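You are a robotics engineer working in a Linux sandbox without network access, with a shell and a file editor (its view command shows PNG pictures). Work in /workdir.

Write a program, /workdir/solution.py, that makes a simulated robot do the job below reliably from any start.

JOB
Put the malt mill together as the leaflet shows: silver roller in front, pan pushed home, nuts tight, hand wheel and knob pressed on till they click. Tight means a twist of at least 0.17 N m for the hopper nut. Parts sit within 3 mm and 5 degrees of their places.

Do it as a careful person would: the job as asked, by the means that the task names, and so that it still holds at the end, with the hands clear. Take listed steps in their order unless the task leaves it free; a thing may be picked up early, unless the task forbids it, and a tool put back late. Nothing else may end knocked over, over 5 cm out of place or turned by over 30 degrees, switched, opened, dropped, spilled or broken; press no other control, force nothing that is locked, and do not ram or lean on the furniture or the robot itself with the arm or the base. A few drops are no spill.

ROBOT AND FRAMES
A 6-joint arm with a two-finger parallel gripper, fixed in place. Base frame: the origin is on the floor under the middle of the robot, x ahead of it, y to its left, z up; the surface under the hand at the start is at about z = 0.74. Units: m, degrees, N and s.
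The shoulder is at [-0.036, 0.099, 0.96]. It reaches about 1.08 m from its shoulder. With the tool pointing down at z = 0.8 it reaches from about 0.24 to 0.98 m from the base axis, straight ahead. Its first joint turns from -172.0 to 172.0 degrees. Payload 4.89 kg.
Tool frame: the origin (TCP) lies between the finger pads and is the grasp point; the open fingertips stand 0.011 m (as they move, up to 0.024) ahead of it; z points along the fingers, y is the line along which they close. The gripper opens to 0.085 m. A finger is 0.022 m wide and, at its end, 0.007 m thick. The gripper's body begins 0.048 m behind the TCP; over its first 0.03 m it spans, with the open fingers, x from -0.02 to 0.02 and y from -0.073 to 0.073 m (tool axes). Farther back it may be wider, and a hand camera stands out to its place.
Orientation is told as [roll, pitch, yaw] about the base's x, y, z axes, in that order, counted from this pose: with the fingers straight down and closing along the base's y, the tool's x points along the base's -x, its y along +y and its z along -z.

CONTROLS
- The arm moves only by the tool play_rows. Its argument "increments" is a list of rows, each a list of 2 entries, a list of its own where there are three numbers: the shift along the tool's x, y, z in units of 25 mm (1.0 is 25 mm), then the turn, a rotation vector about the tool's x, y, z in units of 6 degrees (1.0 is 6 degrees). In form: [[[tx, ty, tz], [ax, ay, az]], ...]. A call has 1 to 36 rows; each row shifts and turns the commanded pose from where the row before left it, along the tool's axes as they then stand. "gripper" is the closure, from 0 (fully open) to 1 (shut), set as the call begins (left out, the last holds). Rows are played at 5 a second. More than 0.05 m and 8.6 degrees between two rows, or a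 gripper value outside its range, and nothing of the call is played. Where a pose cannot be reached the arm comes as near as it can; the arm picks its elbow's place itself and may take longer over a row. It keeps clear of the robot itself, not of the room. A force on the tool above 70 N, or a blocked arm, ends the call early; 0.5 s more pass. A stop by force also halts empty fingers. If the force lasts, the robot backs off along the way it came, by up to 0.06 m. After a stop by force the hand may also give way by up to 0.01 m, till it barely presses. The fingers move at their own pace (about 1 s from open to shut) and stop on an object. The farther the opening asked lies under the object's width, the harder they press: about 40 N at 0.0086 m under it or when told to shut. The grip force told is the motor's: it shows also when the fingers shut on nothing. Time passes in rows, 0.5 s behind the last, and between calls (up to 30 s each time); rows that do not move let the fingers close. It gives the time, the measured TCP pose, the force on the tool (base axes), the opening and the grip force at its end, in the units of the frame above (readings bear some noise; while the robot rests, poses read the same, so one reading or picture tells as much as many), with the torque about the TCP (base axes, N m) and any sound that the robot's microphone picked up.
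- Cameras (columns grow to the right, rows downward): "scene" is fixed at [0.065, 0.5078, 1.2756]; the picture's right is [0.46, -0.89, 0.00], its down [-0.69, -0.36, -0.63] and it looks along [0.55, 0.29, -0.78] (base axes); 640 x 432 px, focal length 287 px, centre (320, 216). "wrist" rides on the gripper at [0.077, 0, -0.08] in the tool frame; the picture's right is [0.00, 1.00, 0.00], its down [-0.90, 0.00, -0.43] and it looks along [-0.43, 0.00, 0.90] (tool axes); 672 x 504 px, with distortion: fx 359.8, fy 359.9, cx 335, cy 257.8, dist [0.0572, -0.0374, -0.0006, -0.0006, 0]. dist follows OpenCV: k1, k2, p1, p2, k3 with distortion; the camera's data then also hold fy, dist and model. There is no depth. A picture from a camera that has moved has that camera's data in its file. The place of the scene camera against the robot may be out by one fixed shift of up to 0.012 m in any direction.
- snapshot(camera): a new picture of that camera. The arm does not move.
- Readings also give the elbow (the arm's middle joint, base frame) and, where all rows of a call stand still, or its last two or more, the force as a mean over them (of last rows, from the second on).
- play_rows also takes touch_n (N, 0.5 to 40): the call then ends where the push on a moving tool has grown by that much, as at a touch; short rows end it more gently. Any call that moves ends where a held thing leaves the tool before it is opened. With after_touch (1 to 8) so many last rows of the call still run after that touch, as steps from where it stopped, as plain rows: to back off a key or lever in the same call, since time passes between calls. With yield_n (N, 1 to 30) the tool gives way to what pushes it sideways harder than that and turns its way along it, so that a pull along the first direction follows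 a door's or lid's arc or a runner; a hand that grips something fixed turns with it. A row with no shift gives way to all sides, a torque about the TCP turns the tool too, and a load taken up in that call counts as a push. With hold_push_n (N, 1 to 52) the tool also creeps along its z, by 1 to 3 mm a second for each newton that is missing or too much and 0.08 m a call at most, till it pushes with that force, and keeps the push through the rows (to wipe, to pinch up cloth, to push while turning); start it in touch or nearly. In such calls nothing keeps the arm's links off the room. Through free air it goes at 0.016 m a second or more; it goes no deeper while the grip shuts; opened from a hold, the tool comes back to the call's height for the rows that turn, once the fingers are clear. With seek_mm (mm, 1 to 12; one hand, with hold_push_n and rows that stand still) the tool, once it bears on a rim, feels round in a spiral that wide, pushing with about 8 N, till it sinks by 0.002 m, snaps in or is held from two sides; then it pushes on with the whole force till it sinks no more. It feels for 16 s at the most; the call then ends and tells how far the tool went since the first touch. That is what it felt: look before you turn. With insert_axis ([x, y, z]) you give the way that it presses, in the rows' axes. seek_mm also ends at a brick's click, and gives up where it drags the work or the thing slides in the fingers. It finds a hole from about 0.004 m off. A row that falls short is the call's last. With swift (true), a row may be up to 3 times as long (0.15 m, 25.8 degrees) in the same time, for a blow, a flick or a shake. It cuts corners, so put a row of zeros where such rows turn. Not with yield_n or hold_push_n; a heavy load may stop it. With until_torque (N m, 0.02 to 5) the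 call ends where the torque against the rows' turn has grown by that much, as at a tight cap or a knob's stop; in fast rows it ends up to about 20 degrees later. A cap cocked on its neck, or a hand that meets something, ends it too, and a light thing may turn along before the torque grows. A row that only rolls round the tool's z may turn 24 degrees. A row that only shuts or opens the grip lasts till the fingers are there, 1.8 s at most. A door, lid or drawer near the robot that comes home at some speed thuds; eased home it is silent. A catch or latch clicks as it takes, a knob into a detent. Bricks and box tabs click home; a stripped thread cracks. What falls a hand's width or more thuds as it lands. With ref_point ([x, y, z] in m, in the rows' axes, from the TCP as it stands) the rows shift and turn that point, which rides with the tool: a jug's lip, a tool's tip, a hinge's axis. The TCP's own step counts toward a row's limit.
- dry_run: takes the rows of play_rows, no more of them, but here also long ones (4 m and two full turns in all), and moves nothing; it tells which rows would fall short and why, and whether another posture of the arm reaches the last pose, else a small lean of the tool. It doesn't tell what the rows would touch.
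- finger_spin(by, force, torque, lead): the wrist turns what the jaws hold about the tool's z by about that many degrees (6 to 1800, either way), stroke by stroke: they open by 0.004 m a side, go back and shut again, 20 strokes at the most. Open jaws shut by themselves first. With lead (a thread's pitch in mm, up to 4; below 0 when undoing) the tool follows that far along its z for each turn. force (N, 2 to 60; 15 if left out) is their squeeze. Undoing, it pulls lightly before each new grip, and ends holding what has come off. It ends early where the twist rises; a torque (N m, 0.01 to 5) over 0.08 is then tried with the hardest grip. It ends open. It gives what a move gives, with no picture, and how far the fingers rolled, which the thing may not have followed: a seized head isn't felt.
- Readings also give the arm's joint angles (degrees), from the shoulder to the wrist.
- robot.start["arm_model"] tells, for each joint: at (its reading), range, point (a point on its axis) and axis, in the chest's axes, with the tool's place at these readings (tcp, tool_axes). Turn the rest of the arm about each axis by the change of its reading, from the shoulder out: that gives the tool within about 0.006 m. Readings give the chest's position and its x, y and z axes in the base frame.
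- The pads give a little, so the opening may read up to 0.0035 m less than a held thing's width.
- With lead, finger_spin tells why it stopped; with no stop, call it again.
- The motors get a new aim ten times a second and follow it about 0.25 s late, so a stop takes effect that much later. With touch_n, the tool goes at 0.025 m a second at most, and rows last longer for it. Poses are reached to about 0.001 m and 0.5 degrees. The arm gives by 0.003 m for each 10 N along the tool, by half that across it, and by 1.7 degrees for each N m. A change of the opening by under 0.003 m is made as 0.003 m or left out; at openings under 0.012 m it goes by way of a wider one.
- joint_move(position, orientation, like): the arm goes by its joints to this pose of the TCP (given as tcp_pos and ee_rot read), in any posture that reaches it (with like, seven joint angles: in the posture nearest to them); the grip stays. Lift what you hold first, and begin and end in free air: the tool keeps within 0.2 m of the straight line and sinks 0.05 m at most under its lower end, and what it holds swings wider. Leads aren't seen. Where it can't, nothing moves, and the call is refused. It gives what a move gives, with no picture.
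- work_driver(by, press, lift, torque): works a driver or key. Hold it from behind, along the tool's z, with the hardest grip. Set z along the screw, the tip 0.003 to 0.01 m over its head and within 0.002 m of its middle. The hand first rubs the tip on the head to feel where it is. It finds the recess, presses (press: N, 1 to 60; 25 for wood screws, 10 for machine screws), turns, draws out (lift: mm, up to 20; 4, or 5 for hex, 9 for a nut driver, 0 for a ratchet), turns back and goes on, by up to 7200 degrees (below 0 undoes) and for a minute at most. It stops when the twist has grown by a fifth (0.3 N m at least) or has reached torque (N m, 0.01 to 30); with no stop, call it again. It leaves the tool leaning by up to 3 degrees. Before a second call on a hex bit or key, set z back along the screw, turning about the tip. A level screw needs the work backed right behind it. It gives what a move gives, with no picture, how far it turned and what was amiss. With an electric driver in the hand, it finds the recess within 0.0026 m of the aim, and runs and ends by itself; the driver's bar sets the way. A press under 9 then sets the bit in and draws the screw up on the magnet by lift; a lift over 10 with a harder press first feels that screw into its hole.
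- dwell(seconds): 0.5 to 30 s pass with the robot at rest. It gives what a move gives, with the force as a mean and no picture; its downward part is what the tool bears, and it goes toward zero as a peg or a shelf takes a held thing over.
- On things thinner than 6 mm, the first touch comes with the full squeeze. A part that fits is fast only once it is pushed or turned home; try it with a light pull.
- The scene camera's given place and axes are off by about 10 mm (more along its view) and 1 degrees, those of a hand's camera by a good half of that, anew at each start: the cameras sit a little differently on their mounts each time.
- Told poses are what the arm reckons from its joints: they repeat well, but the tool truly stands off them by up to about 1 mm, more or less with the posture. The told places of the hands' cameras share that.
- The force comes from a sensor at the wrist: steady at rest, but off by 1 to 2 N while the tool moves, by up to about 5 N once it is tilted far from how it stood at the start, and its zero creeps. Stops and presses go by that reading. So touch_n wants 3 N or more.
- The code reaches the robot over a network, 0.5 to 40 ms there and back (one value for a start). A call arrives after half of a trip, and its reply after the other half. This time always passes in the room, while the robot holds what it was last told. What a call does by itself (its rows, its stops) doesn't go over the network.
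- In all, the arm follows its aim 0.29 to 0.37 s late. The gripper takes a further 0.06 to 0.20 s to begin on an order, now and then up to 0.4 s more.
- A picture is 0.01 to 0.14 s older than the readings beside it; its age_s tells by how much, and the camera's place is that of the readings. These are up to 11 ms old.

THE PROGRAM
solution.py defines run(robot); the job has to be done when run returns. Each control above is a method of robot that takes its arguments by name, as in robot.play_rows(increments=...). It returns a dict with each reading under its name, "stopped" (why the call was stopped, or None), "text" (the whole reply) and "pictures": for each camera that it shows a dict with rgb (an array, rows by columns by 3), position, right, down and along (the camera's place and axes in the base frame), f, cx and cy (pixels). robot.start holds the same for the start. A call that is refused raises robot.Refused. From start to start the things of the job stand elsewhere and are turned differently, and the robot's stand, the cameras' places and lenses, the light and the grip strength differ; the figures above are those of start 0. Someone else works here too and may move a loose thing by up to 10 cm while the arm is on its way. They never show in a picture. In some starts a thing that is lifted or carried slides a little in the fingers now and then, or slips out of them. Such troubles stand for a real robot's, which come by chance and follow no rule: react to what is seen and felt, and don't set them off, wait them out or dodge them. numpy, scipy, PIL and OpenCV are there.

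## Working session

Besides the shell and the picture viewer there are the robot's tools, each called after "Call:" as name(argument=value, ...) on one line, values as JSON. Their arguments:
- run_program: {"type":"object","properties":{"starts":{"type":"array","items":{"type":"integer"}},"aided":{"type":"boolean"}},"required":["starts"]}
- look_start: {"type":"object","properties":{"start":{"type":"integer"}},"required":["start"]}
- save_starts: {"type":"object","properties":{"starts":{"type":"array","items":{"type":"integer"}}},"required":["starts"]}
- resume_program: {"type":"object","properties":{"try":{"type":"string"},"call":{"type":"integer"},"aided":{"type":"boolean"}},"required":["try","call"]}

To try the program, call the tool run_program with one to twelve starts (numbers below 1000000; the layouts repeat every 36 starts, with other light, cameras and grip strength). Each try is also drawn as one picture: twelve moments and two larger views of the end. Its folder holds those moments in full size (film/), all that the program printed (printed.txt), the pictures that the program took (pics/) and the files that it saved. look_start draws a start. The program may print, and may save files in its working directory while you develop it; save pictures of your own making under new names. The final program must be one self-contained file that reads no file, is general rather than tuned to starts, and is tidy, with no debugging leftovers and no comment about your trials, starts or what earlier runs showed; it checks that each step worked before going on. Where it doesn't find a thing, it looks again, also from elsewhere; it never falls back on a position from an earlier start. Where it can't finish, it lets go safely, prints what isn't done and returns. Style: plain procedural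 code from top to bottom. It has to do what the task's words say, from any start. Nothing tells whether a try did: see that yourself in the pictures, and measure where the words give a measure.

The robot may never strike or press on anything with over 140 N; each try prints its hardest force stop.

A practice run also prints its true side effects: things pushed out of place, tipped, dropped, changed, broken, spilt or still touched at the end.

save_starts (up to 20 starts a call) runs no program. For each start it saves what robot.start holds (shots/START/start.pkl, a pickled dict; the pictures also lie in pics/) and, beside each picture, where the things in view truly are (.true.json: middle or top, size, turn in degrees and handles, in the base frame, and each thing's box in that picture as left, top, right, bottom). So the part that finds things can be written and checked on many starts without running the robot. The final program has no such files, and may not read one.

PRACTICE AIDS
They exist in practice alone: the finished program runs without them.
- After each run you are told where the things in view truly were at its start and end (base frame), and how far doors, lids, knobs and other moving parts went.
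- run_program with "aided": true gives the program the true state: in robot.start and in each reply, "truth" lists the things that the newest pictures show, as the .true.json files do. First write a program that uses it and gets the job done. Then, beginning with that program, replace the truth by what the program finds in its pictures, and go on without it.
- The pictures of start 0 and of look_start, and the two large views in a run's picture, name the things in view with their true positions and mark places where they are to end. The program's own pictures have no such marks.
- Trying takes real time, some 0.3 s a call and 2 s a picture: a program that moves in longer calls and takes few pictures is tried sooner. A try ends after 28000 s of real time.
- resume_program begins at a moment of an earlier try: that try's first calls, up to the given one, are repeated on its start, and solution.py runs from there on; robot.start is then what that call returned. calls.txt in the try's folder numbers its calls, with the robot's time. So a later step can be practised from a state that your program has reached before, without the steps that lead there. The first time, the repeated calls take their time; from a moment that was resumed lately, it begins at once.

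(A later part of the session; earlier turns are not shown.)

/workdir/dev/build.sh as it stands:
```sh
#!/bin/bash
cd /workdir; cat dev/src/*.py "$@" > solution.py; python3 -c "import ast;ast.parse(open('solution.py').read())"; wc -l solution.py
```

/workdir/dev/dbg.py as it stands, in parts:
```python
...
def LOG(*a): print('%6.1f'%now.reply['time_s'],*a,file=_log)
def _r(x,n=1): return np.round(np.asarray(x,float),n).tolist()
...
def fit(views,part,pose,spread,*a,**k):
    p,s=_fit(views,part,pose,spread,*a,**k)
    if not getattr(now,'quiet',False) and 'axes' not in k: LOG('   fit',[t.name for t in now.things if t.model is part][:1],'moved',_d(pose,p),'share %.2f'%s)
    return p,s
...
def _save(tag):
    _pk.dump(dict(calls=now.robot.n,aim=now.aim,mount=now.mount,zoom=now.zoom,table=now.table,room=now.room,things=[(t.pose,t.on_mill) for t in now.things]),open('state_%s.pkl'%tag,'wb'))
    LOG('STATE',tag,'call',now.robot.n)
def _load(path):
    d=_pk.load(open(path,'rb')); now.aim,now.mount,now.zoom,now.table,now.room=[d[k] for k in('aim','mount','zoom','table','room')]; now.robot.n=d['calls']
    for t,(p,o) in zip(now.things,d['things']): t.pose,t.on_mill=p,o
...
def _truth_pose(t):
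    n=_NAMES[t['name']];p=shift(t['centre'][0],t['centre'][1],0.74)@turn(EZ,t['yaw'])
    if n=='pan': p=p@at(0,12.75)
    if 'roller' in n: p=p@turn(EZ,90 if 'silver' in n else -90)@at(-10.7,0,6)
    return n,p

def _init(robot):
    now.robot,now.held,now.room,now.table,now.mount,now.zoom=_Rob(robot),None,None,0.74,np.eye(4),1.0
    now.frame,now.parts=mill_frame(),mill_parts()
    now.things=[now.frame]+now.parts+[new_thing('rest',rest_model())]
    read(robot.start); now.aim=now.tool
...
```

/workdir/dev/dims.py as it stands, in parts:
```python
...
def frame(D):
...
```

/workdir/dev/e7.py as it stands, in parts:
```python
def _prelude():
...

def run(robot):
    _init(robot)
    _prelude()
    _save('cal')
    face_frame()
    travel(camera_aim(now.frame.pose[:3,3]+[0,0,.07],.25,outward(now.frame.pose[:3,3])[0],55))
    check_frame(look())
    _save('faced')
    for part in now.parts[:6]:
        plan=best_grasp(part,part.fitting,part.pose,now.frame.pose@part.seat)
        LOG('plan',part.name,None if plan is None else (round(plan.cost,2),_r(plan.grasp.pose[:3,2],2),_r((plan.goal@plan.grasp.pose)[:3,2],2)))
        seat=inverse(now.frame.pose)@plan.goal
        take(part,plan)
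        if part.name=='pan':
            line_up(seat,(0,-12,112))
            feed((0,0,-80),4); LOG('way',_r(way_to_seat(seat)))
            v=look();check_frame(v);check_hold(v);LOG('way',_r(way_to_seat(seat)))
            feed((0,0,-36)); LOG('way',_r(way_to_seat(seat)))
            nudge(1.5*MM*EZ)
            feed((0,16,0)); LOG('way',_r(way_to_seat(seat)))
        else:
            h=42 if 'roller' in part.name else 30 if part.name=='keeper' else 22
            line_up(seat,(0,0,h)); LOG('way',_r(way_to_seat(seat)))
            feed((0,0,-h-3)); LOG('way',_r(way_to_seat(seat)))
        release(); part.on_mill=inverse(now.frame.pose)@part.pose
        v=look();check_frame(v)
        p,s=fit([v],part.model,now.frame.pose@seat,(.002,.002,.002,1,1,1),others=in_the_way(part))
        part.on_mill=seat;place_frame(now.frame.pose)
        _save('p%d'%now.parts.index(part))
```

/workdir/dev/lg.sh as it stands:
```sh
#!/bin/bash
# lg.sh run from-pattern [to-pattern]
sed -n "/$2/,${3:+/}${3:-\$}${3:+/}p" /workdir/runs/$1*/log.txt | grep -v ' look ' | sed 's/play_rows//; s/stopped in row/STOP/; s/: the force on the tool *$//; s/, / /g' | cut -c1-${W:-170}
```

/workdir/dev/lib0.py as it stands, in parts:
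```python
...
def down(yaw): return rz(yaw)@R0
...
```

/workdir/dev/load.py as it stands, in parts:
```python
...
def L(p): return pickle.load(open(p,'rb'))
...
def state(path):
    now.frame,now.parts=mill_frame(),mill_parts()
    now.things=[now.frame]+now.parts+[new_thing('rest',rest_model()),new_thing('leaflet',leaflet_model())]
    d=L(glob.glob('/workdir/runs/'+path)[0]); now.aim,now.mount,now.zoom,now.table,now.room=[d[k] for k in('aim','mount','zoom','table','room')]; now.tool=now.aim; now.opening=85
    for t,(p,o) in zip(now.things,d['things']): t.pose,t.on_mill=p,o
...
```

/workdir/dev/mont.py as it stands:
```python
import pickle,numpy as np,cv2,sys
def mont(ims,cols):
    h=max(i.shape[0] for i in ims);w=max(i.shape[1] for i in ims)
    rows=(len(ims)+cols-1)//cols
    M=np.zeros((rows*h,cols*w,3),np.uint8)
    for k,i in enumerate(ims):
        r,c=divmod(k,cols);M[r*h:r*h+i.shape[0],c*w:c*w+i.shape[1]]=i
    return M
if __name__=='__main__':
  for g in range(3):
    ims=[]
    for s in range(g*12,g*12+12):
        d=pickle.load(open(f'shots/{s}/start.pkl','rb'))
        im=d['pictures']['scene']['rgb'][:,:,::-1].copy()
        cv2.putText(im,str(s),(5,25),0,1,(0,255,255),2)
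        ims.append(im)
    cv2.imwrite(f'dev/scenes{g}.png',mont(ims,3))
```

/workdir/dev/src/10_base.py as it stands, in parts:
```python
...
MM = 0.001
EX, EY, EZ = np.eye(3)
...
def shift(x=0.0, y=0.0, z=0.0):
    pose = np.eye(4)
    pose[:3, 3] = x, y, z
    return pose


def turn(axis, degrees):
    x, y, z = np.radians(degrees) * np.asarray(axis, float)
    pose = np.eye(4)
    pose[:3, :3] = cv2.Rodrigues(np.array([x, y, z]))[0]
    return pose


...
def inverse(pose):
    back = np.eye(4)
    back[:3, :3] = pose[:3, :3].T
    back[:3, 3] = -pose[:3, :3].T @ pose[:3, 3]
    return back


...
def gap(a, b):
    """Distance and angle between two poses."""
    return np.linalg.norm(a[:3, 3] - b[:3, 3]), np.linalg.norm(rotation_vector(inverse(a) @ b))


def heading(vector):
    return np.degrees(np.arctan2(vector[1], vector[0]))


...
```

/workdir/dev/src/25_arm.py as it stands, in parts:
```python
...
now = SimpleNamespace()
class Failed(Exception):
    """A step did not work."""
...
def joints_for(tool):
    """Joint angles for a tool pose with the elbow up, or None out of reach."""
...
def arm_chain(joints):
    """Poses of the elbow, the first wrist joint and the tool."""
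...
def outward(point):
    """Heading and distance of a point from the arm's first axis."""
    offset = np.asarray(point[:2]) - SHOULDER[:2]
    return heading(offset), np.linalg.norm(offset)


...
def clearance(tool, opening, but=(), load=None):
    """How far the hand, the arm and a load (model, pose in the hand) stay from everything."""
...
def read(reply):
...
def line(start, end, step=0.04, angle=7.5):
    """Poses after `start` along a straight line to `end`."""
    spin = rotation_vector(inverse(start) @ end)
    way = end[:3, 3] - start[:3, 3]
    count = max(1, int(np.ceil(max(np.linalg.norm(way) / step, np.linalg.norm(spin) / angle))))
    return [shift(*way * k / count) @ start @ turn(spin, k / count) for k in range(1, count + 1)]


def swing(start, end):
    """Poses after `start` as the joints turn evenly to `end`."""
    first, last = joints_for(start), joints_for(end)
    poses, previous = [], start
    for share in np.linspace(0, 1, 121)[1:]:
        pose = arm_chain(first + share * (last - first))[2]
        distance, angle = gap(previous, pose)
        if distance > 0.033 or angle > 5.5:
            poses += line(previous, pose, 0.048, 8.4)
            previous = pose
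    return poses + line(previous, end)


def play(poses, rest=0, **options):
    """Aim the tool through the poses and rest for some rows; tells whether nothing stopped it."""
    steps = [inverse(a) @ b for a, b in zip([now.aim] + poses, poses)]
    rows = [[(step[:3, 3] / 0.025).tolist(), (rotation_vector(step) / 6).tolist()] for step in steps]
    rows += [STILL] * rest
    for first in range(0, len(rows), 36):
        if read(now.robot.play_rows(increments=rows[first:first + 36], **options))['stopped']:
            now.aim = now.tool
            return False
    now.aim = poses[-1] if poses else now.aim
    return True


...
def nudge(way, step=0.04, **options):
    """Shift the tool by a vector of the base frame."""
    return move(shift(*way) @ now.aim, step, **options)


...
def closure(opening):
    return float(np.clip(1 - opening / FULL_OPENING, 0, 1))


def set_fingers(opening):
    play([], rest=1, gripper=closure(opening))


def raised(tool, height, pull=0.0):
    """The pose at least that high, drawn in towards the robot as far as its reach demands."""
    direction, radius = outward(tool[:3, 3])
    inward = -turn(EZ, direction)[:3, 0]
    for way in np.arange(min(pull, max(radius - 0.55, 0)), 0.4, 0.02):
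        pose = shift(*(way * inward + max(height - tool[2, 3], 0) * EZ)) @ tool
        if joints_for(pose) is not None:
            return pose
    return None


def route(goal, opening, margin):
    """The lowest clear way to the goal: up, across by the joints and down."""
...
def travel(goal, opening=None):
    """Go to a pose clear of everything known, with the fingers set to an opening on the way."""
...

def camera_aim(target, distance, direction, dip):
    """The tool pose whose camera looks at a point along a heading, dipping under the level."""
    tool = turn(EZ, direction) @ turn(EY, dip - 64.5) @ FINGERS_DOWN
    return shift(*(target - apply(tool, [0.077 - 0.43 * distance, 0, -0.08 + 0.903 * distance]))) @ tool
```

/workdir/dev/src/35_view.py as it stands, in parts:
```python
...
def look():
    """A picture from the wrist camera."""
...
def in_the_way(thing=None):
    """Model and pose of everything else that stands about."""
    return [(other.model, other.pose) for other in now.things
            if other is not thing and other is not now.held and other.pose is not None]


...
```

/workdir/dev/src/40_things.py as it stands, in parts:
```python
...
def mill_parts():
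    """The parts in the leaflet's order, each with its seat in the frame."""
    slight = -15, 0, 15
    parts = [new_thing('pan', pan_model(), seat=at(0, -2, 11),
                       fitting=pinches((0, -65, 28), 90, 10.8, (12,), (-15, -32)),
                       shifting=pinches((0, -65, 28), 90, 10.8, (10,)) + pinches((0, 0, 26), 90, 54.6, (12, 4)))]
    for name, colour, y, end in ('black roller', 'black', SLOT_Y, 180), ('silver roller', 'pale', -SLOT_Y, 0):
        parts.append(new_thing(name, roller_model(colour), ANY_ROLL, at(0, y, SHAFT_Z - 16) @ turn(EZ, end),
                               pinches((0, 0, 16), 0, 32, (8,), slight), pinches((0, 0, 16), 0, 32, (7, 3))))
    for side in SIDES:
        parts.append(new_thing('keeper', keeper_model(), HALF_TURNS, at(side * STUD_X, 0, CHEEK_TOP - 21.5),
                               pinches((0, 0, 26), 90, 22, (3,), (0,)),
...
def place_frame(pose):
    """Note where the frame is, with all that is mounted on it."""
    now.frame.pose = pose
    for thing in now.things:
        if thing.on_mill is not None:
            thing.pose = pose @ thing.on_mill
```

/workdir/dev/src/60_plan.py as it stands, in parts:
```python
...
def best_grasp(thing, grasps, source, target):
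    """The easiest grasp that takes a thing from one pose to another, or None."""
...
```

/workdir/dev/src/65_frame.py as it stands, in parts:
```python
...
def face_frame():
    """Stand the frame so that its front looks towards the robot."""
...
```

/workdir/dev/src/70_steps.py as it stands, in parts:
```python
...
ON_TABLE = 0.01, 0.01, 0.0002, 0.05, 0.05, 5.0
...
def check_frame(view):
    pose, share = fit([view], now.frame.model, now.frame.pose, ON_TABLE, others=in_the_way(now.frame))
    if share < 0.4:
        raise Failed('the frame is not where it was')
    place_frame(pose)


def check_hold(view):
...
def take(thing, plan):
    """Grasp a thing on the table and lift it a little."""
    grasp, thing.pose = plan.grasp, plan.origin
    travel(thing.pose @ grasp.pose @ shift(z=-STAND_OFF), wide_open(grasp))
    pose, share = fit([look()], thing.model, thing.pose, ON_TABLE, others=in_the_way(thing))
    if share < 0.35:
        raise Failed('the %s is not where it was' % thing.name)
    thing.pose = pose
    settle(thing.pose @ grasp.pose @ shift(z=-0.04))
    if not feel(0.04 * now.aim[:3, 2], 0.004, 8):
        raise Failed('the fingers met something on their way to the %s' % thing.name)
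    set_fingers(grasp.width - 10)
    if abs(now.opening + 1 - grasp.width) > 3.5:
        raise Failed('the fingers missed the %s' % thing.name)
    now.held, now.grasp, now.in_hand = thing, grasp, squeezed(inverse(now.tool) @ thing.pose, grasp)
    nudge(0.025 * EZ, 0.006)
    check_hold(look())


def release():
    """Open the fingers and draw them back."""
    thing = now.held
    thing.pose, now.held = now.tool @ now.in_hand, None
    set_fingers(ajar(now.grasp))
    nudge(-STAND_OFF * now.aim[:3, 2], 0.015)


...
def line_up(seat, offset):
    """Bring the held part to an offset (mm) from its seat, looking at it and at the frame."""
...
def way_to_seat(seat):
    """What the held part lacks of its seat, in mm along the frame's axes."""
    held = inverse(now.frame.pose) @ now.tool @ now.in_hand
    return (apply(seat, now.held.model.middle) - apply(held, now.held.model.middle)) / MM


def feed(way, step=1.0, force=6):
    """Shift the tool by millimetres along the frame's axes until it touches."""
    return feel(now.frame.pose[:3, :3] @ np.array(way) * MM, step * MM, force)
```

View /workdir/dev/v.png

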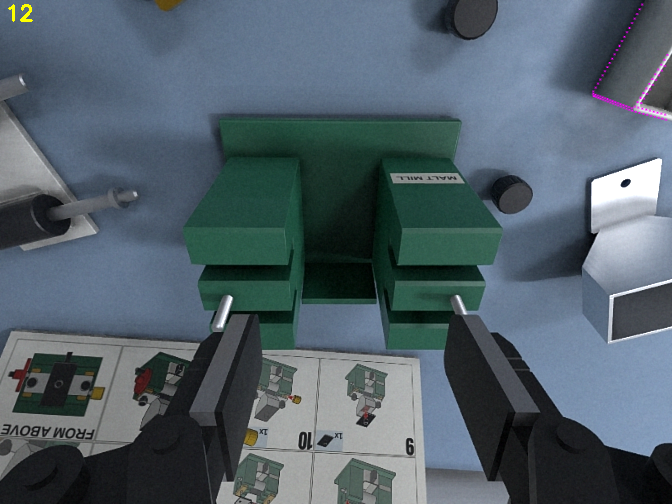

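```bash
cd /workdir && python3 - <<'EOF'
p='dev/src/70_steps.py'; s=open(p).read()
s=s.replace("""    set_fingers(grasp.width - 10)
""","""    pose, share = fit([look()], thing.model, thing.pose, ON_TABLE, (4, 3, 2), in_the_way(thing))
    if share < 0.35:
        raise Failed('the %s is not between the fingers' % thing.name)
    set_fingers(grasp.width - 10)
""")
open(p,'w').write(s)
p='dev/e7.py'; s=open(p).read()
s=s[:s.index('def run(')]+'''
def _get(part):
    for _ in range(3):
        plan=best_grasp(part,part.fitting,part.pose,now.frame.pose@part.seat)
        LOG('plan',part.name,None if plan is None else (round(float(plan.cost),2),_r(plan.grasp.pose[:3,2],2),_r((plan.goal@plan.grasp.pose)[:3,2],2)))
        try:
            take(part,plan); return inverse(now.frame.pose)@plan.goal
        except Failed as e:
            LOG('FAILED',e); nudge(-0.07*now.aim[:3,2]); travel(camera_aim(part.pose[:3,3],.3,outward(part.pose[:3,3])[0],65)); v=look()
            part.pose=min([p for n,p in [_truth_pose(t) for t in now.robot.truth if t['name'] in _NAMES] if n==part.name],key=lambda p:gap(p,part.pose)[0])
def _done(part,seat):
    release(); part.on_mill=inverse(now.frame.pose)@part.pose
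    v=look();check_frame(v)
    p,s=fit([v],part.model,now.frame.pose@seat,(.002,.002,.002,1,1,1),others=in_the_way(part))
    part.on_mill=seat;place_frame(now.frame.pose)
    _save('p%d'%now.parts.index(part))
def _way(seat): LOG('way',_r(way_to_seat(seat)))
'''
open('dev/e7h.py','w').write(s)
open(p,'w').write('''
def run(robot):
    _init(robot)
    _prelude()
    _save('cal')
    face_frame()
    travel(camera_aim(now.frame.pose[:3,3]+[0,0,.07],.25,outward(now.frame.pose[:3,3])[0],55))
    check_frame(look())
    _save('faced')
    for part in now.parts[:6]:
        seat=_get(part)
        if part.name=='pan':
            line_up(seat,(0,-12,112))
            feed((0,0,-80),4)
            feed((0,0,-36)); _way(seat)
            feed((0,16,0)); _way(seat)
        else:
            h=42 if 'roller' in part.name else 30 if part.name=='keeper' else 22
            line_up(seat,(0,0,h)); _way(seat)
            feed((0,0,-h-3)); _way(seat)
        _done(part,seat)
''')
EOF
dev/build.sh dev/dbg.py dev/e7h.py dev/e7.py
```

```text
1180 solution.py
```

Call:
run_program(starts=[17], aided=true)

```text
start 17: the program crashed; ended at 130 s after 66 calls; force stops 0; side effects: mm idler is still touched; picture: runs/016_start17/film.png
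truly, at the start (base frame, m): mill frame middle [0.475, 0.533, 0.808], turned -117.0 degrees; grist pan middle [0.225, 0.551, 0.761], turned -50.0 degrees; drive roller middle [0.648, 0.308, 0.762], turned -113.0 degrees; idle roller middle [0.659, 0.392, 0.762], turned -113.0 degrees; bearing keeper middle [0.296, 0.409, 0.755], turned -140.0 degrees; bearing keeper middle [0.455, 0.341, 0.755], turned 168.0 degrees; malt hopper middle [0.307, 0.712, 0.777], turned -106.0 degrees; finger guard middle [0.069, 0.661, 0.751], turned 169.0 degrees; hopper lid middle [0.05, 0.803, 0.753], turned 101.0 degrees; hopper nut middle [0.364, 0.598, 0.752], turned 56.0 degrees; hopper nut middle [0.339, 0.475, 0.752], turned 28.0 degrees; hand wheel middle [0.533, 0.227, 0.76], turned -11.0 degrees; roller knob middle [0.185, 0.644, 0.753], turned 107.0 degrees
truly, at the end (base frame, m): mill frame middle [0.483, 0.542, 0.819], turned -38.0 degrees; grist pan middle [0.471, 0.525, 0.786], turned -38.0 degrees; drive roller middle [0.648, 0.308, 0.762], turned -113.0 degrees; idle roller middle [0.474, 0.55, 0.869], turned -128.0 degrees; bearing keeper middle [0.296, 0.409, 0.755], turned -140.0 degrees; bearing keeper middle [0.455, 0.341, 0.755], turned 168.0 degrees; malt hopper middle [0.307, 0.712, 0.777], turned -106.0 degrees; finger guard middle [0.069, 0.661, 0.751], turned 169.0 degrees; hopper lid middle [0.05, 0.803, 0.753], turned 101.0 degrees; hopper nut middle [0.364, 0.598, 0.752], turned 56.0 degrees; hopper nut middle [0.339, 0.475, 0.752], turned 28.0 degrees; hand wheel middle [0.533, 0.227, 0.76], turned -11.0 degrees; roller knob middle [0.185, 0.644, 0.753], turned 107.0 degrees; mill leaflet middle [0.735, 0.656, 0.873], turned -44.0 degrees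; roller rest middle [0.653, 0.35, 0.745], turned -23.0 degrees
Traceback (most recent call last):
  File "solution.py", line 1178, in run
    line_up(seat,(0,0,h)); _way(seat)
    ~~~~~~~^^^^^^^^^^^^^^
  File "solution.py", line 1089, in f
    LOG('>',name,*[x.name for x in a if hasattr(x,'name')]); return g(*a,**k)
                                                                    ~^^^^^^^^
  File "solution.py", line 1041, in line_up
    check_frame(view)
    ~~~~~~~~~~~^^^^^^
  File "solution.py", line 978, in check_frame
    raise Failed('the frame is not where it was')
<run_path>.Failed: the frame is not where it was
```

```bash
cd /workdir && dev/lg.sh 016 'STATE faced' | grep -v gripper | sed 's/T \[[^]]*\]//'
```

```text
  74.1 STATE faced call 37
  74.1 plan pan (0.24 [0.0 0.26 -0.97] [0.16 0.21 -0.97])
  74.1 > take pan
  76.9    fit ['pan'] moved [0.0 0.1 -0.1 0.0 -0.0 0.0] share 0.73
  81.4 #41  10 {'touch_n': 8.0} F [0.5 1.1 -0.6]  w 28.8  
  81.4    fit ['pan'] moved [0.2 -0.3 0.1 -0.0 -0.0 0.1] share 0.65
  84.6    in hand [-1.2 -0.3 0.1 0.3 -0.8 0.1] s0 0.48 s1 0.71
  84.6 > line_up
  89.4    fit ['frame'] moved [0.1 0.2 -0.1 0.0 -0.0 -0.0] share 0.87
  89.4    in hand [-1.2 0.0 -1.9 0.2 -2.6 0.0] s0 0.44 s1 0.73
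  95.5 #49  21 {'touch_n': 6.0} F [0.6 0.4 -1.8]  w 12.0  
 102.7 #50  36 {'touch_n': 6.0} F [1.1 1.5 -0.2]  w 12.0 STOP 33
 104.2 #51  6 {'touch_n': 6.0} F [1.4 1.5 0.4]  w 12.0 STOP 5
 104.2 way [-0.7 13.0 -1.5]
 107.9 #52  16 {'touch_n': 6.0} F [0.4 0.6 -0.7]  w 12.0 STOP 16
 109.3 #53  6 {'touch_n': 6.0} F [0.1 0.5 -1.1]  w 12.0 STOP 4
 109.3 way [-0.3 1.0 -1.3]
 109.3 > release
 112.0    fit ['frame'] moved [-0.5 -0.1 0.1 0.0 -0.0 -0.1] share 0.80
 112.0    fit ['pan'] moved [0.1 0.6 1.6 0.9 0.0 0.2] share 0.74
 112.0 STATE p0 call 56
 112.0 plan black roller (0.5 [0.0 0.0 -1.0] [0.0 0.0 -1.0])
 112.0 > take black roller
 118.0    fit ['black roller'] moved [0.0 0.4 -0.1 -0.0 -0.0 -0.1] share 0.85
 122.4 #60  10 {'touch_n': 8.0} F [0.3 -0.1 1.3]  w 49.9  
 122.4    fit ['black roller'] moved [0.3 -0.1 0.1 0.0 0.0 0.0] share 0.84
 125.6    in hand [0.4 0.1 -0.5 -0.0 -0.0 -0.0] s0 0.77 s1 0.88
 125.6 > line_up
 130.4    fit ['frame'] moved [-0.5 0.0 -0.0 -0.0 -0.0 0.2] share 0.17
```

```bash
cd /workdir && cat > dev/t2.py <<'EOF'
exec(open('/workdir/dev/load.py').read())
state('016*/state_p0.pkl')
d=L(sorted(glob.glob('/workdir/runs/016*/v*.pkl'))[-2])
p=now.parts[1]; now.held=p; now.in_hand=d['held'][1]; now.aim=now.tool=d['tool']; now.opening=32
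d2=L(sorted(glob.glob('/workdir/runs/016*/v*.pkl'))[-1])
goal=d2['tool']
F=inverse(now.frame.pose)
for m in (0.018,0.006):
    R=route(goal,32,m)
    print(m,R is None)
    if R:
        for q in R: print((F@q@now.in_hand)[:3,3]*1e3, round(heading((F@q@now.in_hand)[:3,0])), round(clearance(q,32,load=(p.model,now.in_hand))*1e3,1))
        break
EOF
python3 dev/t2.py; python3 dev/show.py 016 21 22 -n frame -s 0.9
```

```text
0.018 False
[230.55  -28.995  34.377] -165 20.0
[218.866 -61.322  38.45 ] -165 8.3
[207.183 -93.65   42.523] -165 4.9
[ 195.499 -125.978   46.595] -165 23.7
[ 183.816 -158.306   50.668] -165 29.0
[ 183.816 -158.306   50.668] -165 29.0
[ 183.816 -158.306   50.668] -165 29.0
[ 152.868 -147.5     61.275] -168 31.6
[ 121.169 -138.797   71.987] -170 40.0
[  90.423 -132.517   82.281] -173 40.0
[  59.275 -128.242   92.657] -175 40.0
[  27.866 -126.005  103.11 ] -178 40.0
[  -0.504 -125.751  112.575] 180 40.0
[  -0.504 -125.751  112.575] 180 40.0
[  -0.504 -125.751  112.575] 180 40.0
[ -0.345 -90.997 112.509] 180 22.9
[ -0.187 -56.244 112.442] 180 4.2
[ -0.028 -21.49  112.375] 180 2.0
[  0.13   13.264 112.308] 180 1.9
```

View /workdir/runs/016_start17/film.png

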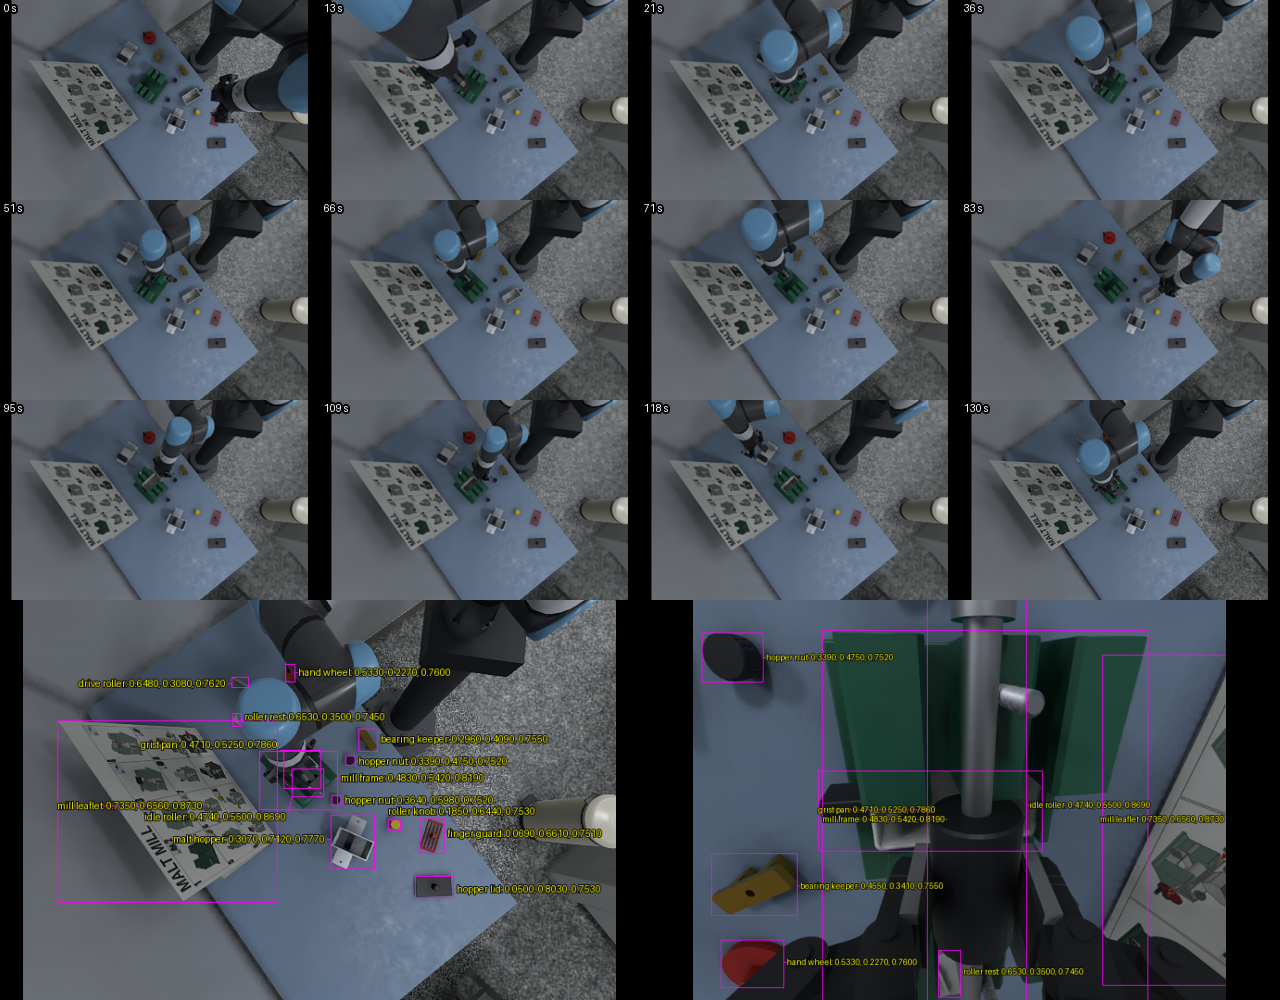

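```bash
cd /workdir && python3 - <<'EOF'
p='dev/src/25_arm.py'; s=open(p).read()
a=s.index('def swing(');b=s.index('def play(')
s=s[:a]+'''def swing(start, end):
    """Close-set poses after `start` as the joints turn evenly to `end`."""
    first, last = joints_for(start), joints_for(end)
    count = 2 + int(np.abs((last - first) * (2.5, 2, 1.5, 1, 1, 0.7)).max())
    return [arm_chain(first + share * (last - first))[2] for share in np.linspace(0, 1, count)[1:-1]] + [end]


def thinned(start, poses):
    """As few of the close-set poses as rows allow."""
    kept = [start]
    for pose, following in zip(poses, poses[1:]):
        distance, angle = gap(kept[-1], following)
        if distance > 0.04 or angle > 7.5:
            kept += line(kept[-1], pose, 0.045, 8.0)
    return kept[1:] + line(kept[-1], poses[-1], 0.045, 8.0)


'''+s[b:]
a=s.index('def raised(');b=s.index('def camera_aim(')
s=s[:a]+'''def drawn_in(tool, way):
    """The pose shifted towards the robot."""
    return shift(*-way * turn(EZ, outward(tool[:3, 3])[0])[:3, 0]) @ tool


def raised(tool, height):
    """The pose at least that high, drawn in as far as the arm's reach demands."""
    for way in np.arange(0, 0.3, 0.015):
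        pose = shift(z=max(height - tool[2, 3], 0)) @ drawn_in(tool, way)
        if joints_for(pose) is not None:
            return pose
    return None


def is_clear(poses, opening, margin):
    """Whether the hand and its load keep a margin along close-set poses."""
    load = None if now.held is None else (now.held.model, now.in_hand)
    index = 0
    while index < len(poses):
        room = clearance(poses[index], opening, load=load)
        if room < margin:
            return False
        index += 1 + int((room - margin) / 0.007)
    return True


def route(goal, opening, margin):
    """The legs of the lowest clear way to the goal: up, across by the joints and down."""
    load = None if now.held is None else (now.held.model, now.in_hand)
    if joints_for(goal) is None:
        return None
    near_ends = [min(clearance(pose, opening, load=load), 0.004) - 0.0015 for pose in (now.aim, goal)]
    lowest = min(now.aim[2, 3], goal[2, 3])
    for height in np.r_[lowest, np.arange(lowest + 0.02, now.table + 0.5, 0.02)]:
        up, over = raised(now.aim, height), raised(goal, height)
        if up is None or over is None or not all(is_clear([pose], opening, margin) for pose in (up, over)):
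            continue
        rise, sink = line(now.aim, up, 0.004), line(over, goal, 0.004)
        if not is_clear(rise, opening, near_ends[0]) or not is_clear(sink, opening, near_ends[1]):
            continue
        for radius in np.inf, 0.65, 0.52:
            first, last = (drawn_in(pose, max(outward(pose[:3, 3])[1] - radius, 0)) for pose in (up, over))
            if joints_for(first) is not None and joints_for(last) is not None:
                across = [line(up, first, 0.007), swing(first, last), line(last, over, 0.007)]
                if all(is_clear(leg, opening, margin) for leg in across):
                    return [rise] + across + [sink]
    return None


def travel(goal, opening=None):
    """Go to a pose clear of everything known, with the fingers set to an opening on the way."""
    widest = now.opening if opening is None else max(opening, now.opening)
    legs = route(goal, widest, 0.016) or route(goal, widest, 0.006)
    if legs is None:
        raise Failed('no clear way for the arm')
    poses = [now.aim]
    for leg in legs:
        if len(leg) > 1 or gap(poses[-1], leg[0]) > (1e-5, 0):
            poses += thinned(poses[-1], leg) + [leg[-1]] * 2
    options = {} if opening is None else {'gripper': closure(opening)}
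    if not play(poses[1:] or [goal], **options):
        raise Failed('the arm was stopped on its way: %s' % now.reply['stopped'])


'''+s[b:]
s=s.replace("if len(leg) > 1 or gap(poses[-1], leg[0]) > (1e-5, 0):","if len(leg) > 1 or not np.allclose(poses[-1], leg[0], atol=1e-5):")
open(p,'w').write(s)
EOF
cat > dev/t2.py <<'EOF'
exec(open('/workdir/dev/load.py').read())
state('016*/state_p0.pkl')
d=L(sorted(glob.glob('/workdir/runs/016*/v*.pkl'))[-2])
p=now.parts[1]; now.held=p; now.in_hand=d['held'][1]; now.aim=now.tool=d['tool']; now.opening=32
d2=L(sorted(glob.glob('/workdir/runs/016*/v*.pkl'))[-1])
goal=d2['tool']
F=inverse(now.frame.pose)
def play(R,**k):
    for q in R: print((F@q@now.in_hand)[:3,3]*1e3, round(heading((F@q@now.in_hand)[:3,0])), round(clearance(q,32,load=(p.model,now.in_hand))*1e3,1))
    return True
t=time.time();travel(goal);print(time.time()-t)
EOF
python3 dev/t2.py; dev/build.sh dev/dbg.py dev/e7h.py dev/e7.py
```

```text
[242.268   3.407  69.014] -165 40.0
[242.304   3.482 107.724] -165 40.0
[242.339   3.556 146.433] -165 40.0
[242.342   3.563 150.304] -165 40.0
[242.342   3.563 150.304] -165 40.0
[242.342   3.563 150.304] -165 40.0
[229.009 -33.327 150.387] -165 40.0
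[217.898 -64.068 150.456] -165 40.0
[217.898 -64.068 150.456] -165 40.0
[217.898 -64.068 150.456] -165 40.0
[184.109 -52.941 150.465] -168 40.0
[149.762 -43.68  150.478] -170 40.0
[114.961 -36.313 150.495] -172 29.6
[ 79.81  -30.863 150.517] -175 18.9
[ 44.414 -27.345 150.544] -177 16.5
[  8.88  -25.769 150.575] -179 22.8
[ -0.013 -25.679 150.583] 180 24.8
[ -0.013 -25.679 150.583] 180 24.8
[ -0.013 -25.679 150.583] 180 24.8
[  0.165  13.337 150.508] 180 22.5
[  0.165  13.337 150.508] 180 22.5
[  0.165  13.337 150.508] 180 22.5
[  0.13   13.264 112.308] 180 1.9
[  0.13   13.264 112.308] 180 1.9
[  0.13   13.264 112.308] 180 1.9
0.2368776798248291
1204 solution.py
```

Call:
run_program(starts=[17], aided=true)

```text
start 17: the program crashed; ended at 276 s after 150 calls; force stops 0; side effects: none; picture: runs/017_start17/film.png
truly, at the start (base frame, m): mill frame middle [0.475, 0.533, 0.808], turned -117.0 degrees; grist pan middle [0.225, 0.551, 0.761], turned -50.0 degrees; drive roller middle [0.648, 0.308, 0.762], turned -113.0 degrees; idle roller middle [0.659, 0.392, 0.762], turned -113.0 degrees; bearing keeper middle [0.296, 0.409, 0.755], turned -140.0 degrees; bearing keeper middle [0.455, 0.341, 0.755], turned 168.0 degrees; malt hopper middle [0.307, 0.712, 0.777], turned -106.0 degrees; finger guard middle [0.069, 0.661, 0.751], turned 169.0 degrees; hopper lid middle [0.05, 0.803, 0.753], turned 101.0 degrees; hopper nut middle [0.364, 0.598, 0.752], turned 56.0 degrees; hopper nut middle [0.339, 0.475, 0.752], turned 28.0 degrees; hand wheel middle [0.533, 0.227, 0.76], turned -11.0 degrees; roller knob middle [0.185, 0.644, 0.753], turned 107.0 degrees
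truly, at the end (base frame, m): mill frame middle [0.475, 0.533, 0.808], turned -38.0 degrees; grist pan middle [0.466, 0.521, 0.773], turned -38.0 degrees; drive roller middle [0.473, 0.514, 0.825], turned -128.0 degrees; idle roller middle [0.476, 0.553, 0.825], turned -128.0 degrees; bearing keeper middle [0.425, 0.573, 0.846], turned 142.0 degrees; bearing keeper middle [0.525, 0.494, 0.846], turned 142.0 degrees; malt hopper middle [0.307, 0.712, 0.777], turned -106.0 degrees; finger guard middle [0.069, 0.661, 0.751], turned 169.0 degrees; hopper lid middle [0.05, 0.803, 0.753], turned 101.0 degrees; hopper nut middle [0.364, 0.598, 0.752], turned 56.0 degrees; hopper nut middle [0.339, 0.475, 0.752], turned 28.0 degrees; hand wheel middle [0.533, 0.227, 0.76], turned -11.0 degrees; roller knob middle [0.185, 0.644, 0.753], turned 107.0 degrees; roller rest middle [0.653, 0.35, 0.745], turned -23.0 degrees; mill leaflet middle [0.735, 0.656, 0.873], turned -44.0 degrees
Traceback (most recent call last):
  File "solution.py", line 1204, in run
    _done(part,seat)
    ~~~~~^^^^^^^^^^^
  File "solution.py", line 1182, in _done
    _save('p%d'%now.parts.index(part))
                ~~~~~~~~~~~~~~~^^^^^^
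ValueError: The truth value of an array with more than one element is ambiguous. Use a.any() or a.all()
```

```bash
cd /workdir && dev/lg.sh 017 'STATE p0' | grep -v gripper | sed 's/T \[[^]]*\]//'
```

```text
 114.3 STATE p0 call 60
 114.3 plan black roller (0.46 [0.0 0.0 -1.0] [0.0 0.0 -1.0])
 114.3 > take black roller
 120.7    fit ['black roller'] moved [0.2 0.4 0.0 -0.0 -0.0 -0.1] share 0.83
 126.2 #65  11 {'touch_n': 8.0} F [0.6 -0.3 0.6]  w 49.9  
 126.2    fit ['black roller'] moved [-0.1 -0.2 0.2 0.0 -0.0 0.0] share 0.85
 129.4    in hand [-0.5 -0.1 -0.1 -0.0 -0.0 -0.1] s0 0.59 s1 0.87
 129.4 > line_up
 136.6    fit ['frame'] moved [-0.3 -0.7 -0.2 -0.0 0.0 0.0] share 0.89
 136.6    in hand [-0.2 -0.2 -0.4 -0.0 -0.0 -0.2] s0 0.63 s1 0.92
 141.1 way [-0.1 -0.4 -41.8]
 149.0 #76  36 {'touch_n': 6.0} F [0.1 -0.6 -3.2]  w 31.7  
 152.0 #77  9 {'touch_n': 6.0} F [0.9 -0.4 -2.2]  w 31.7 STOP 9
 153.6 #78  3 {'touch_n': 6.0} F [0.7 -0.1 -2.6]  w 31.7 STOP 3
 153.6 way [0.0 -0.4 0.3]
 153.6 > release
 156.6    fit ['frame'] moved [0.1 0.2 0.1 -0.0 -0.0 -0.0] share 0.86
 156.6    fit ['black roller'] moved [0.1 0.1 0.4 0.0 -1.0 0.1] share 0.91
 156.6 STATE p1 call 81
 156.6 plan silver roller (2.39 [0.0 0.0 -1.0] [0.47 0.6 -0.64])
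 156.6 > take silver roller
 162.3    fit ['silver roller'] moved [0.2 -0.3 0.0 -0.0 -0.0 -0.2] share 0.85
 168.9 #87  11 {'touch_n': 8.0} F [0.6 0.0 0.4]  w 49.9  
 168.9    fit ['silver roller'] moved [-0.1 -0.1 -0.0 -0.0 -0.0 -0.0] share 0.84
 172.1    in hand [-0.0 0.1 -0.4 -0.0 -0.2 -0.3] s0 0.64 s1 0.87
 172.1 > line_up
 179.5    fit ['frame'] moved [-0.1 -0.4 -0.6 0.0 0.0 -0.0] share 0.81
 179.5    in hand [0.6 -0.6 -0.1 -0.0 0.0 -0.3] s0 0.45 s1 0.87
 181.8 way [0.4 -0.0 -41.5]
 186.0 #96  36 {'touch_n': 6.0} F [4.2 3.0 -8.9]  w 31.7 STOP 18
 187.7 #97  30 {'touch_n': 6.0} F [4.8 3.5 -8.4]  w 31.7 STOP 6
 189.3 #98  27 {'touch_n': 6.0} F [4.7 4.4 -8.9]  w 31.7 STOP 6
 191.1 #99  24 {'touch_n': 6.0} F [5.0 5.7 -9.9]  w 31.7 STOP 7
 192.6 #100  20 {'touch_n': 6.0} F [4.3 5.6 -9.3]  w 31.7 STOP 5
 194.1 #101  19 {'touch_n': 6.0} F [4.5 4.1 -8.5]  w 31.7 STOP 5
 194.1 way [0.3 0.0 -12.6]
 194.1 > release
 196.8    fit ['frame'] moved [0.4 0.3 0.2 0.0 -0.0 0.0] share 0.90
 196.8    fit ['silver roller'] moved [-0.9 -0.1 0.9 -0.0 0.3 -0.0] share 0.91
 196.8 STATE p2 call 104
 196.8 plan keeper (0.88 [0.0 0.0 -1.0] [0.0 0.0 -1.0])
 196.8 > take keeper
 203.6    fit ['keeper'] moved [-0.3 -0.1 0.1 0.0 -0.0 0.0] share 0.98
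 211.1 #111  10 {'touch_n': 8.0} F [0.2 0.2 0.7]  w 40.1  
 211.1    fit ['keeper'] moved [0.3 -0.1 0.3 0.0 0.0 -0.0] share 0.99
 214.0 #114  5 {} F [0.5 -0.4 0.0]  w 12.0 STOP 5: the held thing left the tool; the commanded pose is now the measured one 
 214.0 FAILED the keeper is not in the fingers as it was
 218.3 plan keeper (0.88 [0.0 0.0 -1.0] [0.0 0.0 -1.0])
 218.3 > take keeper
 221.5    fit ['keeper'] moved [0.3 -0.1 0.0 0.0 -0.0 0.1] share 0.97
 225.7 #122  10 {'touch_n': 8.0} F [-0.1 -0.2 1.2]  w 40.1  
 225.7    fit ['keeper'] moved [-0.1 0.1 0.2 -0.0 0.0 -0.0] share 0.97
 228.9    in hand [0.2 -0.3 -0.1 -0.1 0.2 -0.1] s0 0.60 s1 1.00
 228.9 > line_up
 234.6    fit ['frame'] moved [0.1 0.3 0.2 -0.0 0.0 -0.1] share 0.83
 234.6    in hand [0.2 -0.1 -0.8 0.1 0.2 -0.0] s0 0.72 s1 0.98
 235.8 way [-0.0 0.4 -30.1]
 243.2 #130  33 {'touch_n': 6.0} F [-0.6 -0.2 0.5]  w 22.1 STOP 33
 244.7 #131  4 {'touch_n': 6.0} F [-0.2 0.1 0.9]  w 22.1 STOP 4
 244.7 way [-0.2 -0.3 -0.2]
 244.7 > release
 248.1    fit ['frame'] moved [-0.2 -0.0 -0.1 -0.0 0.0 0.1] share 0.84
 248.1    fit ['keeper'] moved [1.1 -0.2 1.4 -0.3 -1.5 0.3] share 0.93
 248.1 STATE p3 call 134
 248.1 plan keeper (0.8 [0.0 0.0 -1.0] [0.0 0.0 -1.0])
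 248.1 > take keeper
 250.8    fit ['keeper'] moved [0.3 -0.0 0.0 0.0 -0.0 -0.0] share 0.98
 255.0 #138  10 {'touch_n': 8.0} F [0.1 -0.1 0.2]  w 39.6  
 255.0    fit ['keeper'] moved [-0.2 -0.1 0.3 0.0 0.0 0.0] share 0.98
 258.2    in hand [0.3 0.1 -0.8 0.1 0.2 0.1] s0 0.72 s1 0.96
 258.2 > line_up
 262.4    fit ['frame'] moved [-0.3 -0.4 0.3 0.1 0.0 0.1] share 0.91
 262.4    in hand [0.8 -0.0 -0.9 0.1 0.3 0.1] s0 0.78 s1 0.96
 263.7 way [0.2 -0.1 -29.8]
 271.0 #146  33 {'touch_n': 6.0} F [-0.3 0.4 1.3]  w 22.1 STOP 33
 272.3 #147  3 {'touch_n': 6.0} F [-0.5 0.0 4.8]  w 22.1  
 272.3 way [-0.3 0.2 0.1]
 272.3 > release
 276.1    fit ['frame'] moved [0.1 -0.0 0.2 -0.0 0.0 -0.0] share 0.90
 276.1    fit ['keeper'] moved [1.0 -0.5 1.0 -0.1 -1.4 -0.1] share 0.96
```

```bash
cd /workdir && sed -i "s/_save('p%d'%now.parts.index(part))/_save('p%d'%[p is part for p in now.parts].index(True))/" dev/e7h.py && cat > dev/e8.py <<'EOF'

def run(robot):
    _init(robot)
    _load('/workdir/runs/017_start17/state_p1.pkl')
    part=now.parts[2]
    seat=_get(part)
    line_up(seat,(0,0,42)); _way(seat)
    Fi=now.frame.pose[:3,:3].T
    play([],rest=3); f0=np.array(now.reply['mean force']); LOG('f0',_r(Fi@f0))
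    for k in range(14):
        nudge(-3*MM*EZ,1*MM); a=now.force
        play([],rest=3); LOG(_r(way_to_seat(seat)),_r(Fi@(a-f0)),_r(Fi@(np.array(now.reply['mean force'])-f0)),_r(Fi@now.torque,2))
        if k in (7,13): v=look();check_frame(v);check_hold(v)
    _done(part,seat)
EOF
dev/build.sh dev/dbg.py dev/e7h.py dev/e8.py
```

```text
1197 solution.py
```

Call:
resume_program(try="017_start17", call=81, aided=true)

```text
start 17: the program crashed; ended at 220 s after 43 calls; force stops 0; side effects: mm drive is still touched; picture: runs/018_start17/film.png
truly, at the start (base frame, m): mill frame middle [0.475, 0.533, 0.808], turned -117.0 degrees; grist pan middle [0.225, 0.551, 0.761], turned -50.0 degrees; drive roller middle [0.648, 0.308, 0.762], turned -113.0 degrees; idle roller middle [0.659, 0.392, 0.762], turned -113.0 degrees; bearing keeper middle [0.296, 0.409, 0.755], turned -140.0 degrees; bearing keeper middle [0.455, 0.341, 0.755], turned 168.0 degrees; malt hopper middle [0.307, 0.712, 0.777], turned -106.0 degrees; finger guard middle [0.069, 0.661, 0.751], turned 169.0 degrees; hopper lid middle [0.05, 0.803, 0.753], turned 101.0 degrees; hopper nut middle [0.364, 0.598, 0.752], turned 56.0 degrees; hopper nut middle [0.339, 0.475, 0.752], turned 28.0 degrees; hand wheel middle [0.533, 0.227, 0.76], turned -11.0 degrees; roller knob middle [0.185, 0.644, 0.753], turned 107.0 degrees
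truly, at the end (base frame, m): mill frame middle [0.475, 0.533, 0.808], turned -38.0 degrees; grist pan middle [0.466, 0.521, 0.773], turned -38.0 degrees; drive roller middle [0.473, 0.513, 0.825], turned 52.0 degrees; idle roller middle [0.476, 0.553, 0.825], turned -128.0 degrees; bearing keeper middle [0.296, 0.409, 0.755], turned -140.0 degrees; bearing keeper middle [0.455, 0.341, 0.755], turned 168.0 degrees; malt hopper middle [0.307, 0.712, 0.777], turned -106.0 degrees; finger guard middle [0.069, 0.661, 0.751], turned 169.0 degrees; hopper lid middle [0.05, 0.803, 0.753], turned 101.0 degrees; hopper nut middle [0.364, 0.598, 0.752], turned 56.0 degrees; hopper nut middle [0.339, 0.475, 0.752], turned 28.0 degrees; hand wheel middle [0.533, 0.227, 0.76], turned -11.0 degrees; roller knob middle [0.185, 0.644, 0.753], turned 107.0 degrees; roller rest middle [0.653, 0.35, 0.745], turned -23.0 degrees; mill leaflet middle [0.735, 0.656, 0.873], turned -44.0 degrees
Traceback (most recent call last):
  File "solution.py", line 1196, in run
    if k in (7,13): v=look();check_frame(v);check_hold(v)
                                            ~~~~~~~~~~^^^
  File "solution.py", line 1010, in check_hold
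    raise Lost('the %s is not in the fingers as it was' % held.name)
<run_path>.Lost: the silver roller is not in the fingers as it was
```

```bash
cd /workdir && ls runs | tail -1; dev/lg.sh 018 'line_up' | grep -v gripper
```

```text
018_start17
 170.0 > line_up
 177.4    fit ['frame'] moved [0.1 -0.7 -0.4 0.0 0.0 -0.1] share 0.80
 177.4    in hand [0.1 -0.7 -1.0 0.0 0.1 0.0] s0 0.38 s1 0.85
 179.7 way [0.4 -0.0 -42.4]
 181.0 f0 [0.6 2.1 -9.1]
 183.7 [0.6 0.0 -39.0] [-0.2 0.6 0.6] [0.1 0.4 0.5] [0.24 0.06 0.05]
 186.4 [0.8 0.2 -36.5] [-0.1 0.1 1.6] [-0.2 0.1 1.4] [0.19 -0.04 -0.07]
 189.2 [0.4 -0.2 -32.7] [0.2 -0.7 0.9] [0.3 -0.4 1.0] [0.29 0.07 0.08]
 191.9 [0.5 0.2 -30.2] [0.0 1.0 0.5] [-0.1 0.8 0.5] [0.18 0.03 0.03]
 194.7 [0.5 -0.3 -26.8] [-0.2 0.8 0.2] [-0.0 0.9 0.3] [0.23 0.05 0.04]
 197.4 [0.3 -0.4 -23.8] [-0.7 2.0 1.1] [-0.6 2.0 1.0] [0.26 -0.07 0.04]
 200.2 [0.6 -0.3 -20.2] [-0.9 4.6 2.1] [-0.6 4.3 1.8] [0.18 -0.05 0.14]
 202.9 [0.7 -0.3 -16.6] [0.1 5.7 1.5] [-0.1 5.3 1.4] [0.19 0.06 0.27]
 202.9    fit ['frame'] moved [-0.1 0.1 -0.0 0.0 -0.0 0.0] share 0.85
 202.9    in hand [-1.8 -0.3 0.8 -0.0 -1.7 1.3] s0 0.12 s1 0.38
 205.8 [0.4 -0.4 -14.3] [-0.3 4.3 2.9] [-0.4 4.7 2.7] [0.19 0.01 0.1]
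 208.6 [0.4 -0.3 -10.9] [0.0 5.1 2.5] [-0.0 4.9 2.3] [0.18 0.01 0.1]
 211.3 [0.6 -0.3 -7.9] [0.1 2.7 2.1] [0.2 2.4 1.6] [0.12 0.03 -0.04]
 214.1 [0.6 -0.3 -4.5] [-0.3 1.6 1.8] [-0.1 1.4 1.5] [0.21 0.05 0.07]
 216.8 [0.7 -0.5 -2.2] [-0.6 3.7 2.3] [-0.8 4.4 2.0] [0.16 0.02 -0.17]
 219.6 [0.2 -0.3 -0.2] [-2.1 3.2 5.0] [-1.5 3.6 5.1] [0.33 -0.26 -0.17]
 219.6    fit ['frame'] moved [0.1 -0.1 0.2 0.0 0.0 -0.1] share 0.81
```

```bash
cd /workdir && python3 dev/show.py 018 3 4 5 -c 3 -s 0.95 -g 1.7
```

```text
(no output)
```

View /workdir/dev/v.png

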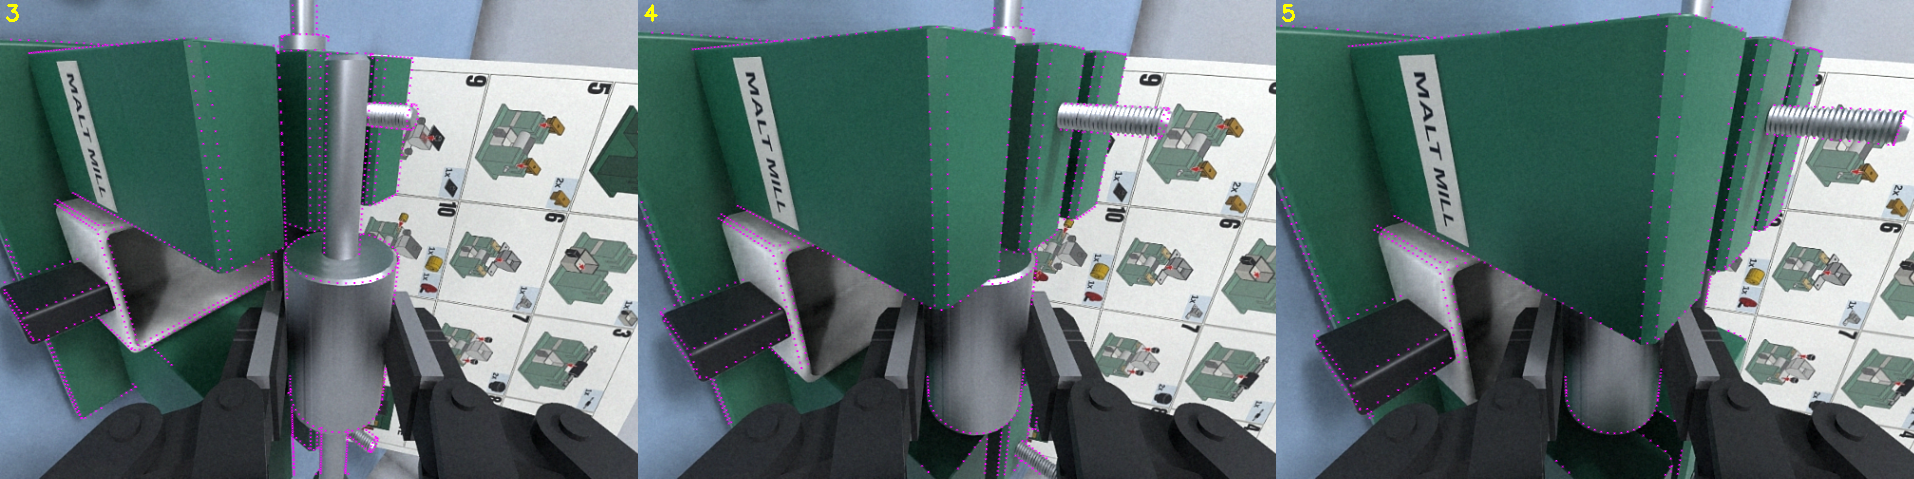

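```bash
cd /workdir && sed -i "s/seat=at(0, -2, 11)/seat=at(0, -2, 12)/" dev/src/40_things.py && cat > dev/e8.py <<'EOF'

def run(robot):
    _init(robot)
    _load('/workdir/runs/017_start17/state_p3.pkl')
    for part in now.parts[4:6]:
        seat=_get(part)
        h=30 if part.name=='keeper' else 22
        line_up(seat,(0,0,h)); _way(seat)
        feed((0,0,-h-3),force=12); _way(seat)
        _done(part,seat)
    part=now.parts[6]
    seat=_get(part)
    line_up(seat,(0,0,20)); _way(seat)
    feed((0,0,-20),0.5,force=4); _way(seat)
    look()
    _save('n'); _pk.dump((now.in_hand,now.grasp.__dict__,seat),open('hand.pkl','wb'))
    read(now.robot.finger_spin(by=180,force=15,torque=0.25,lead=1.0)); LOG(now.reply['text']); _way(seat)
    look()
EOF
dev/build.sh dev/dbg.py dev/e7h.py dev/e8.py
```

```text
1201 solution.py
```

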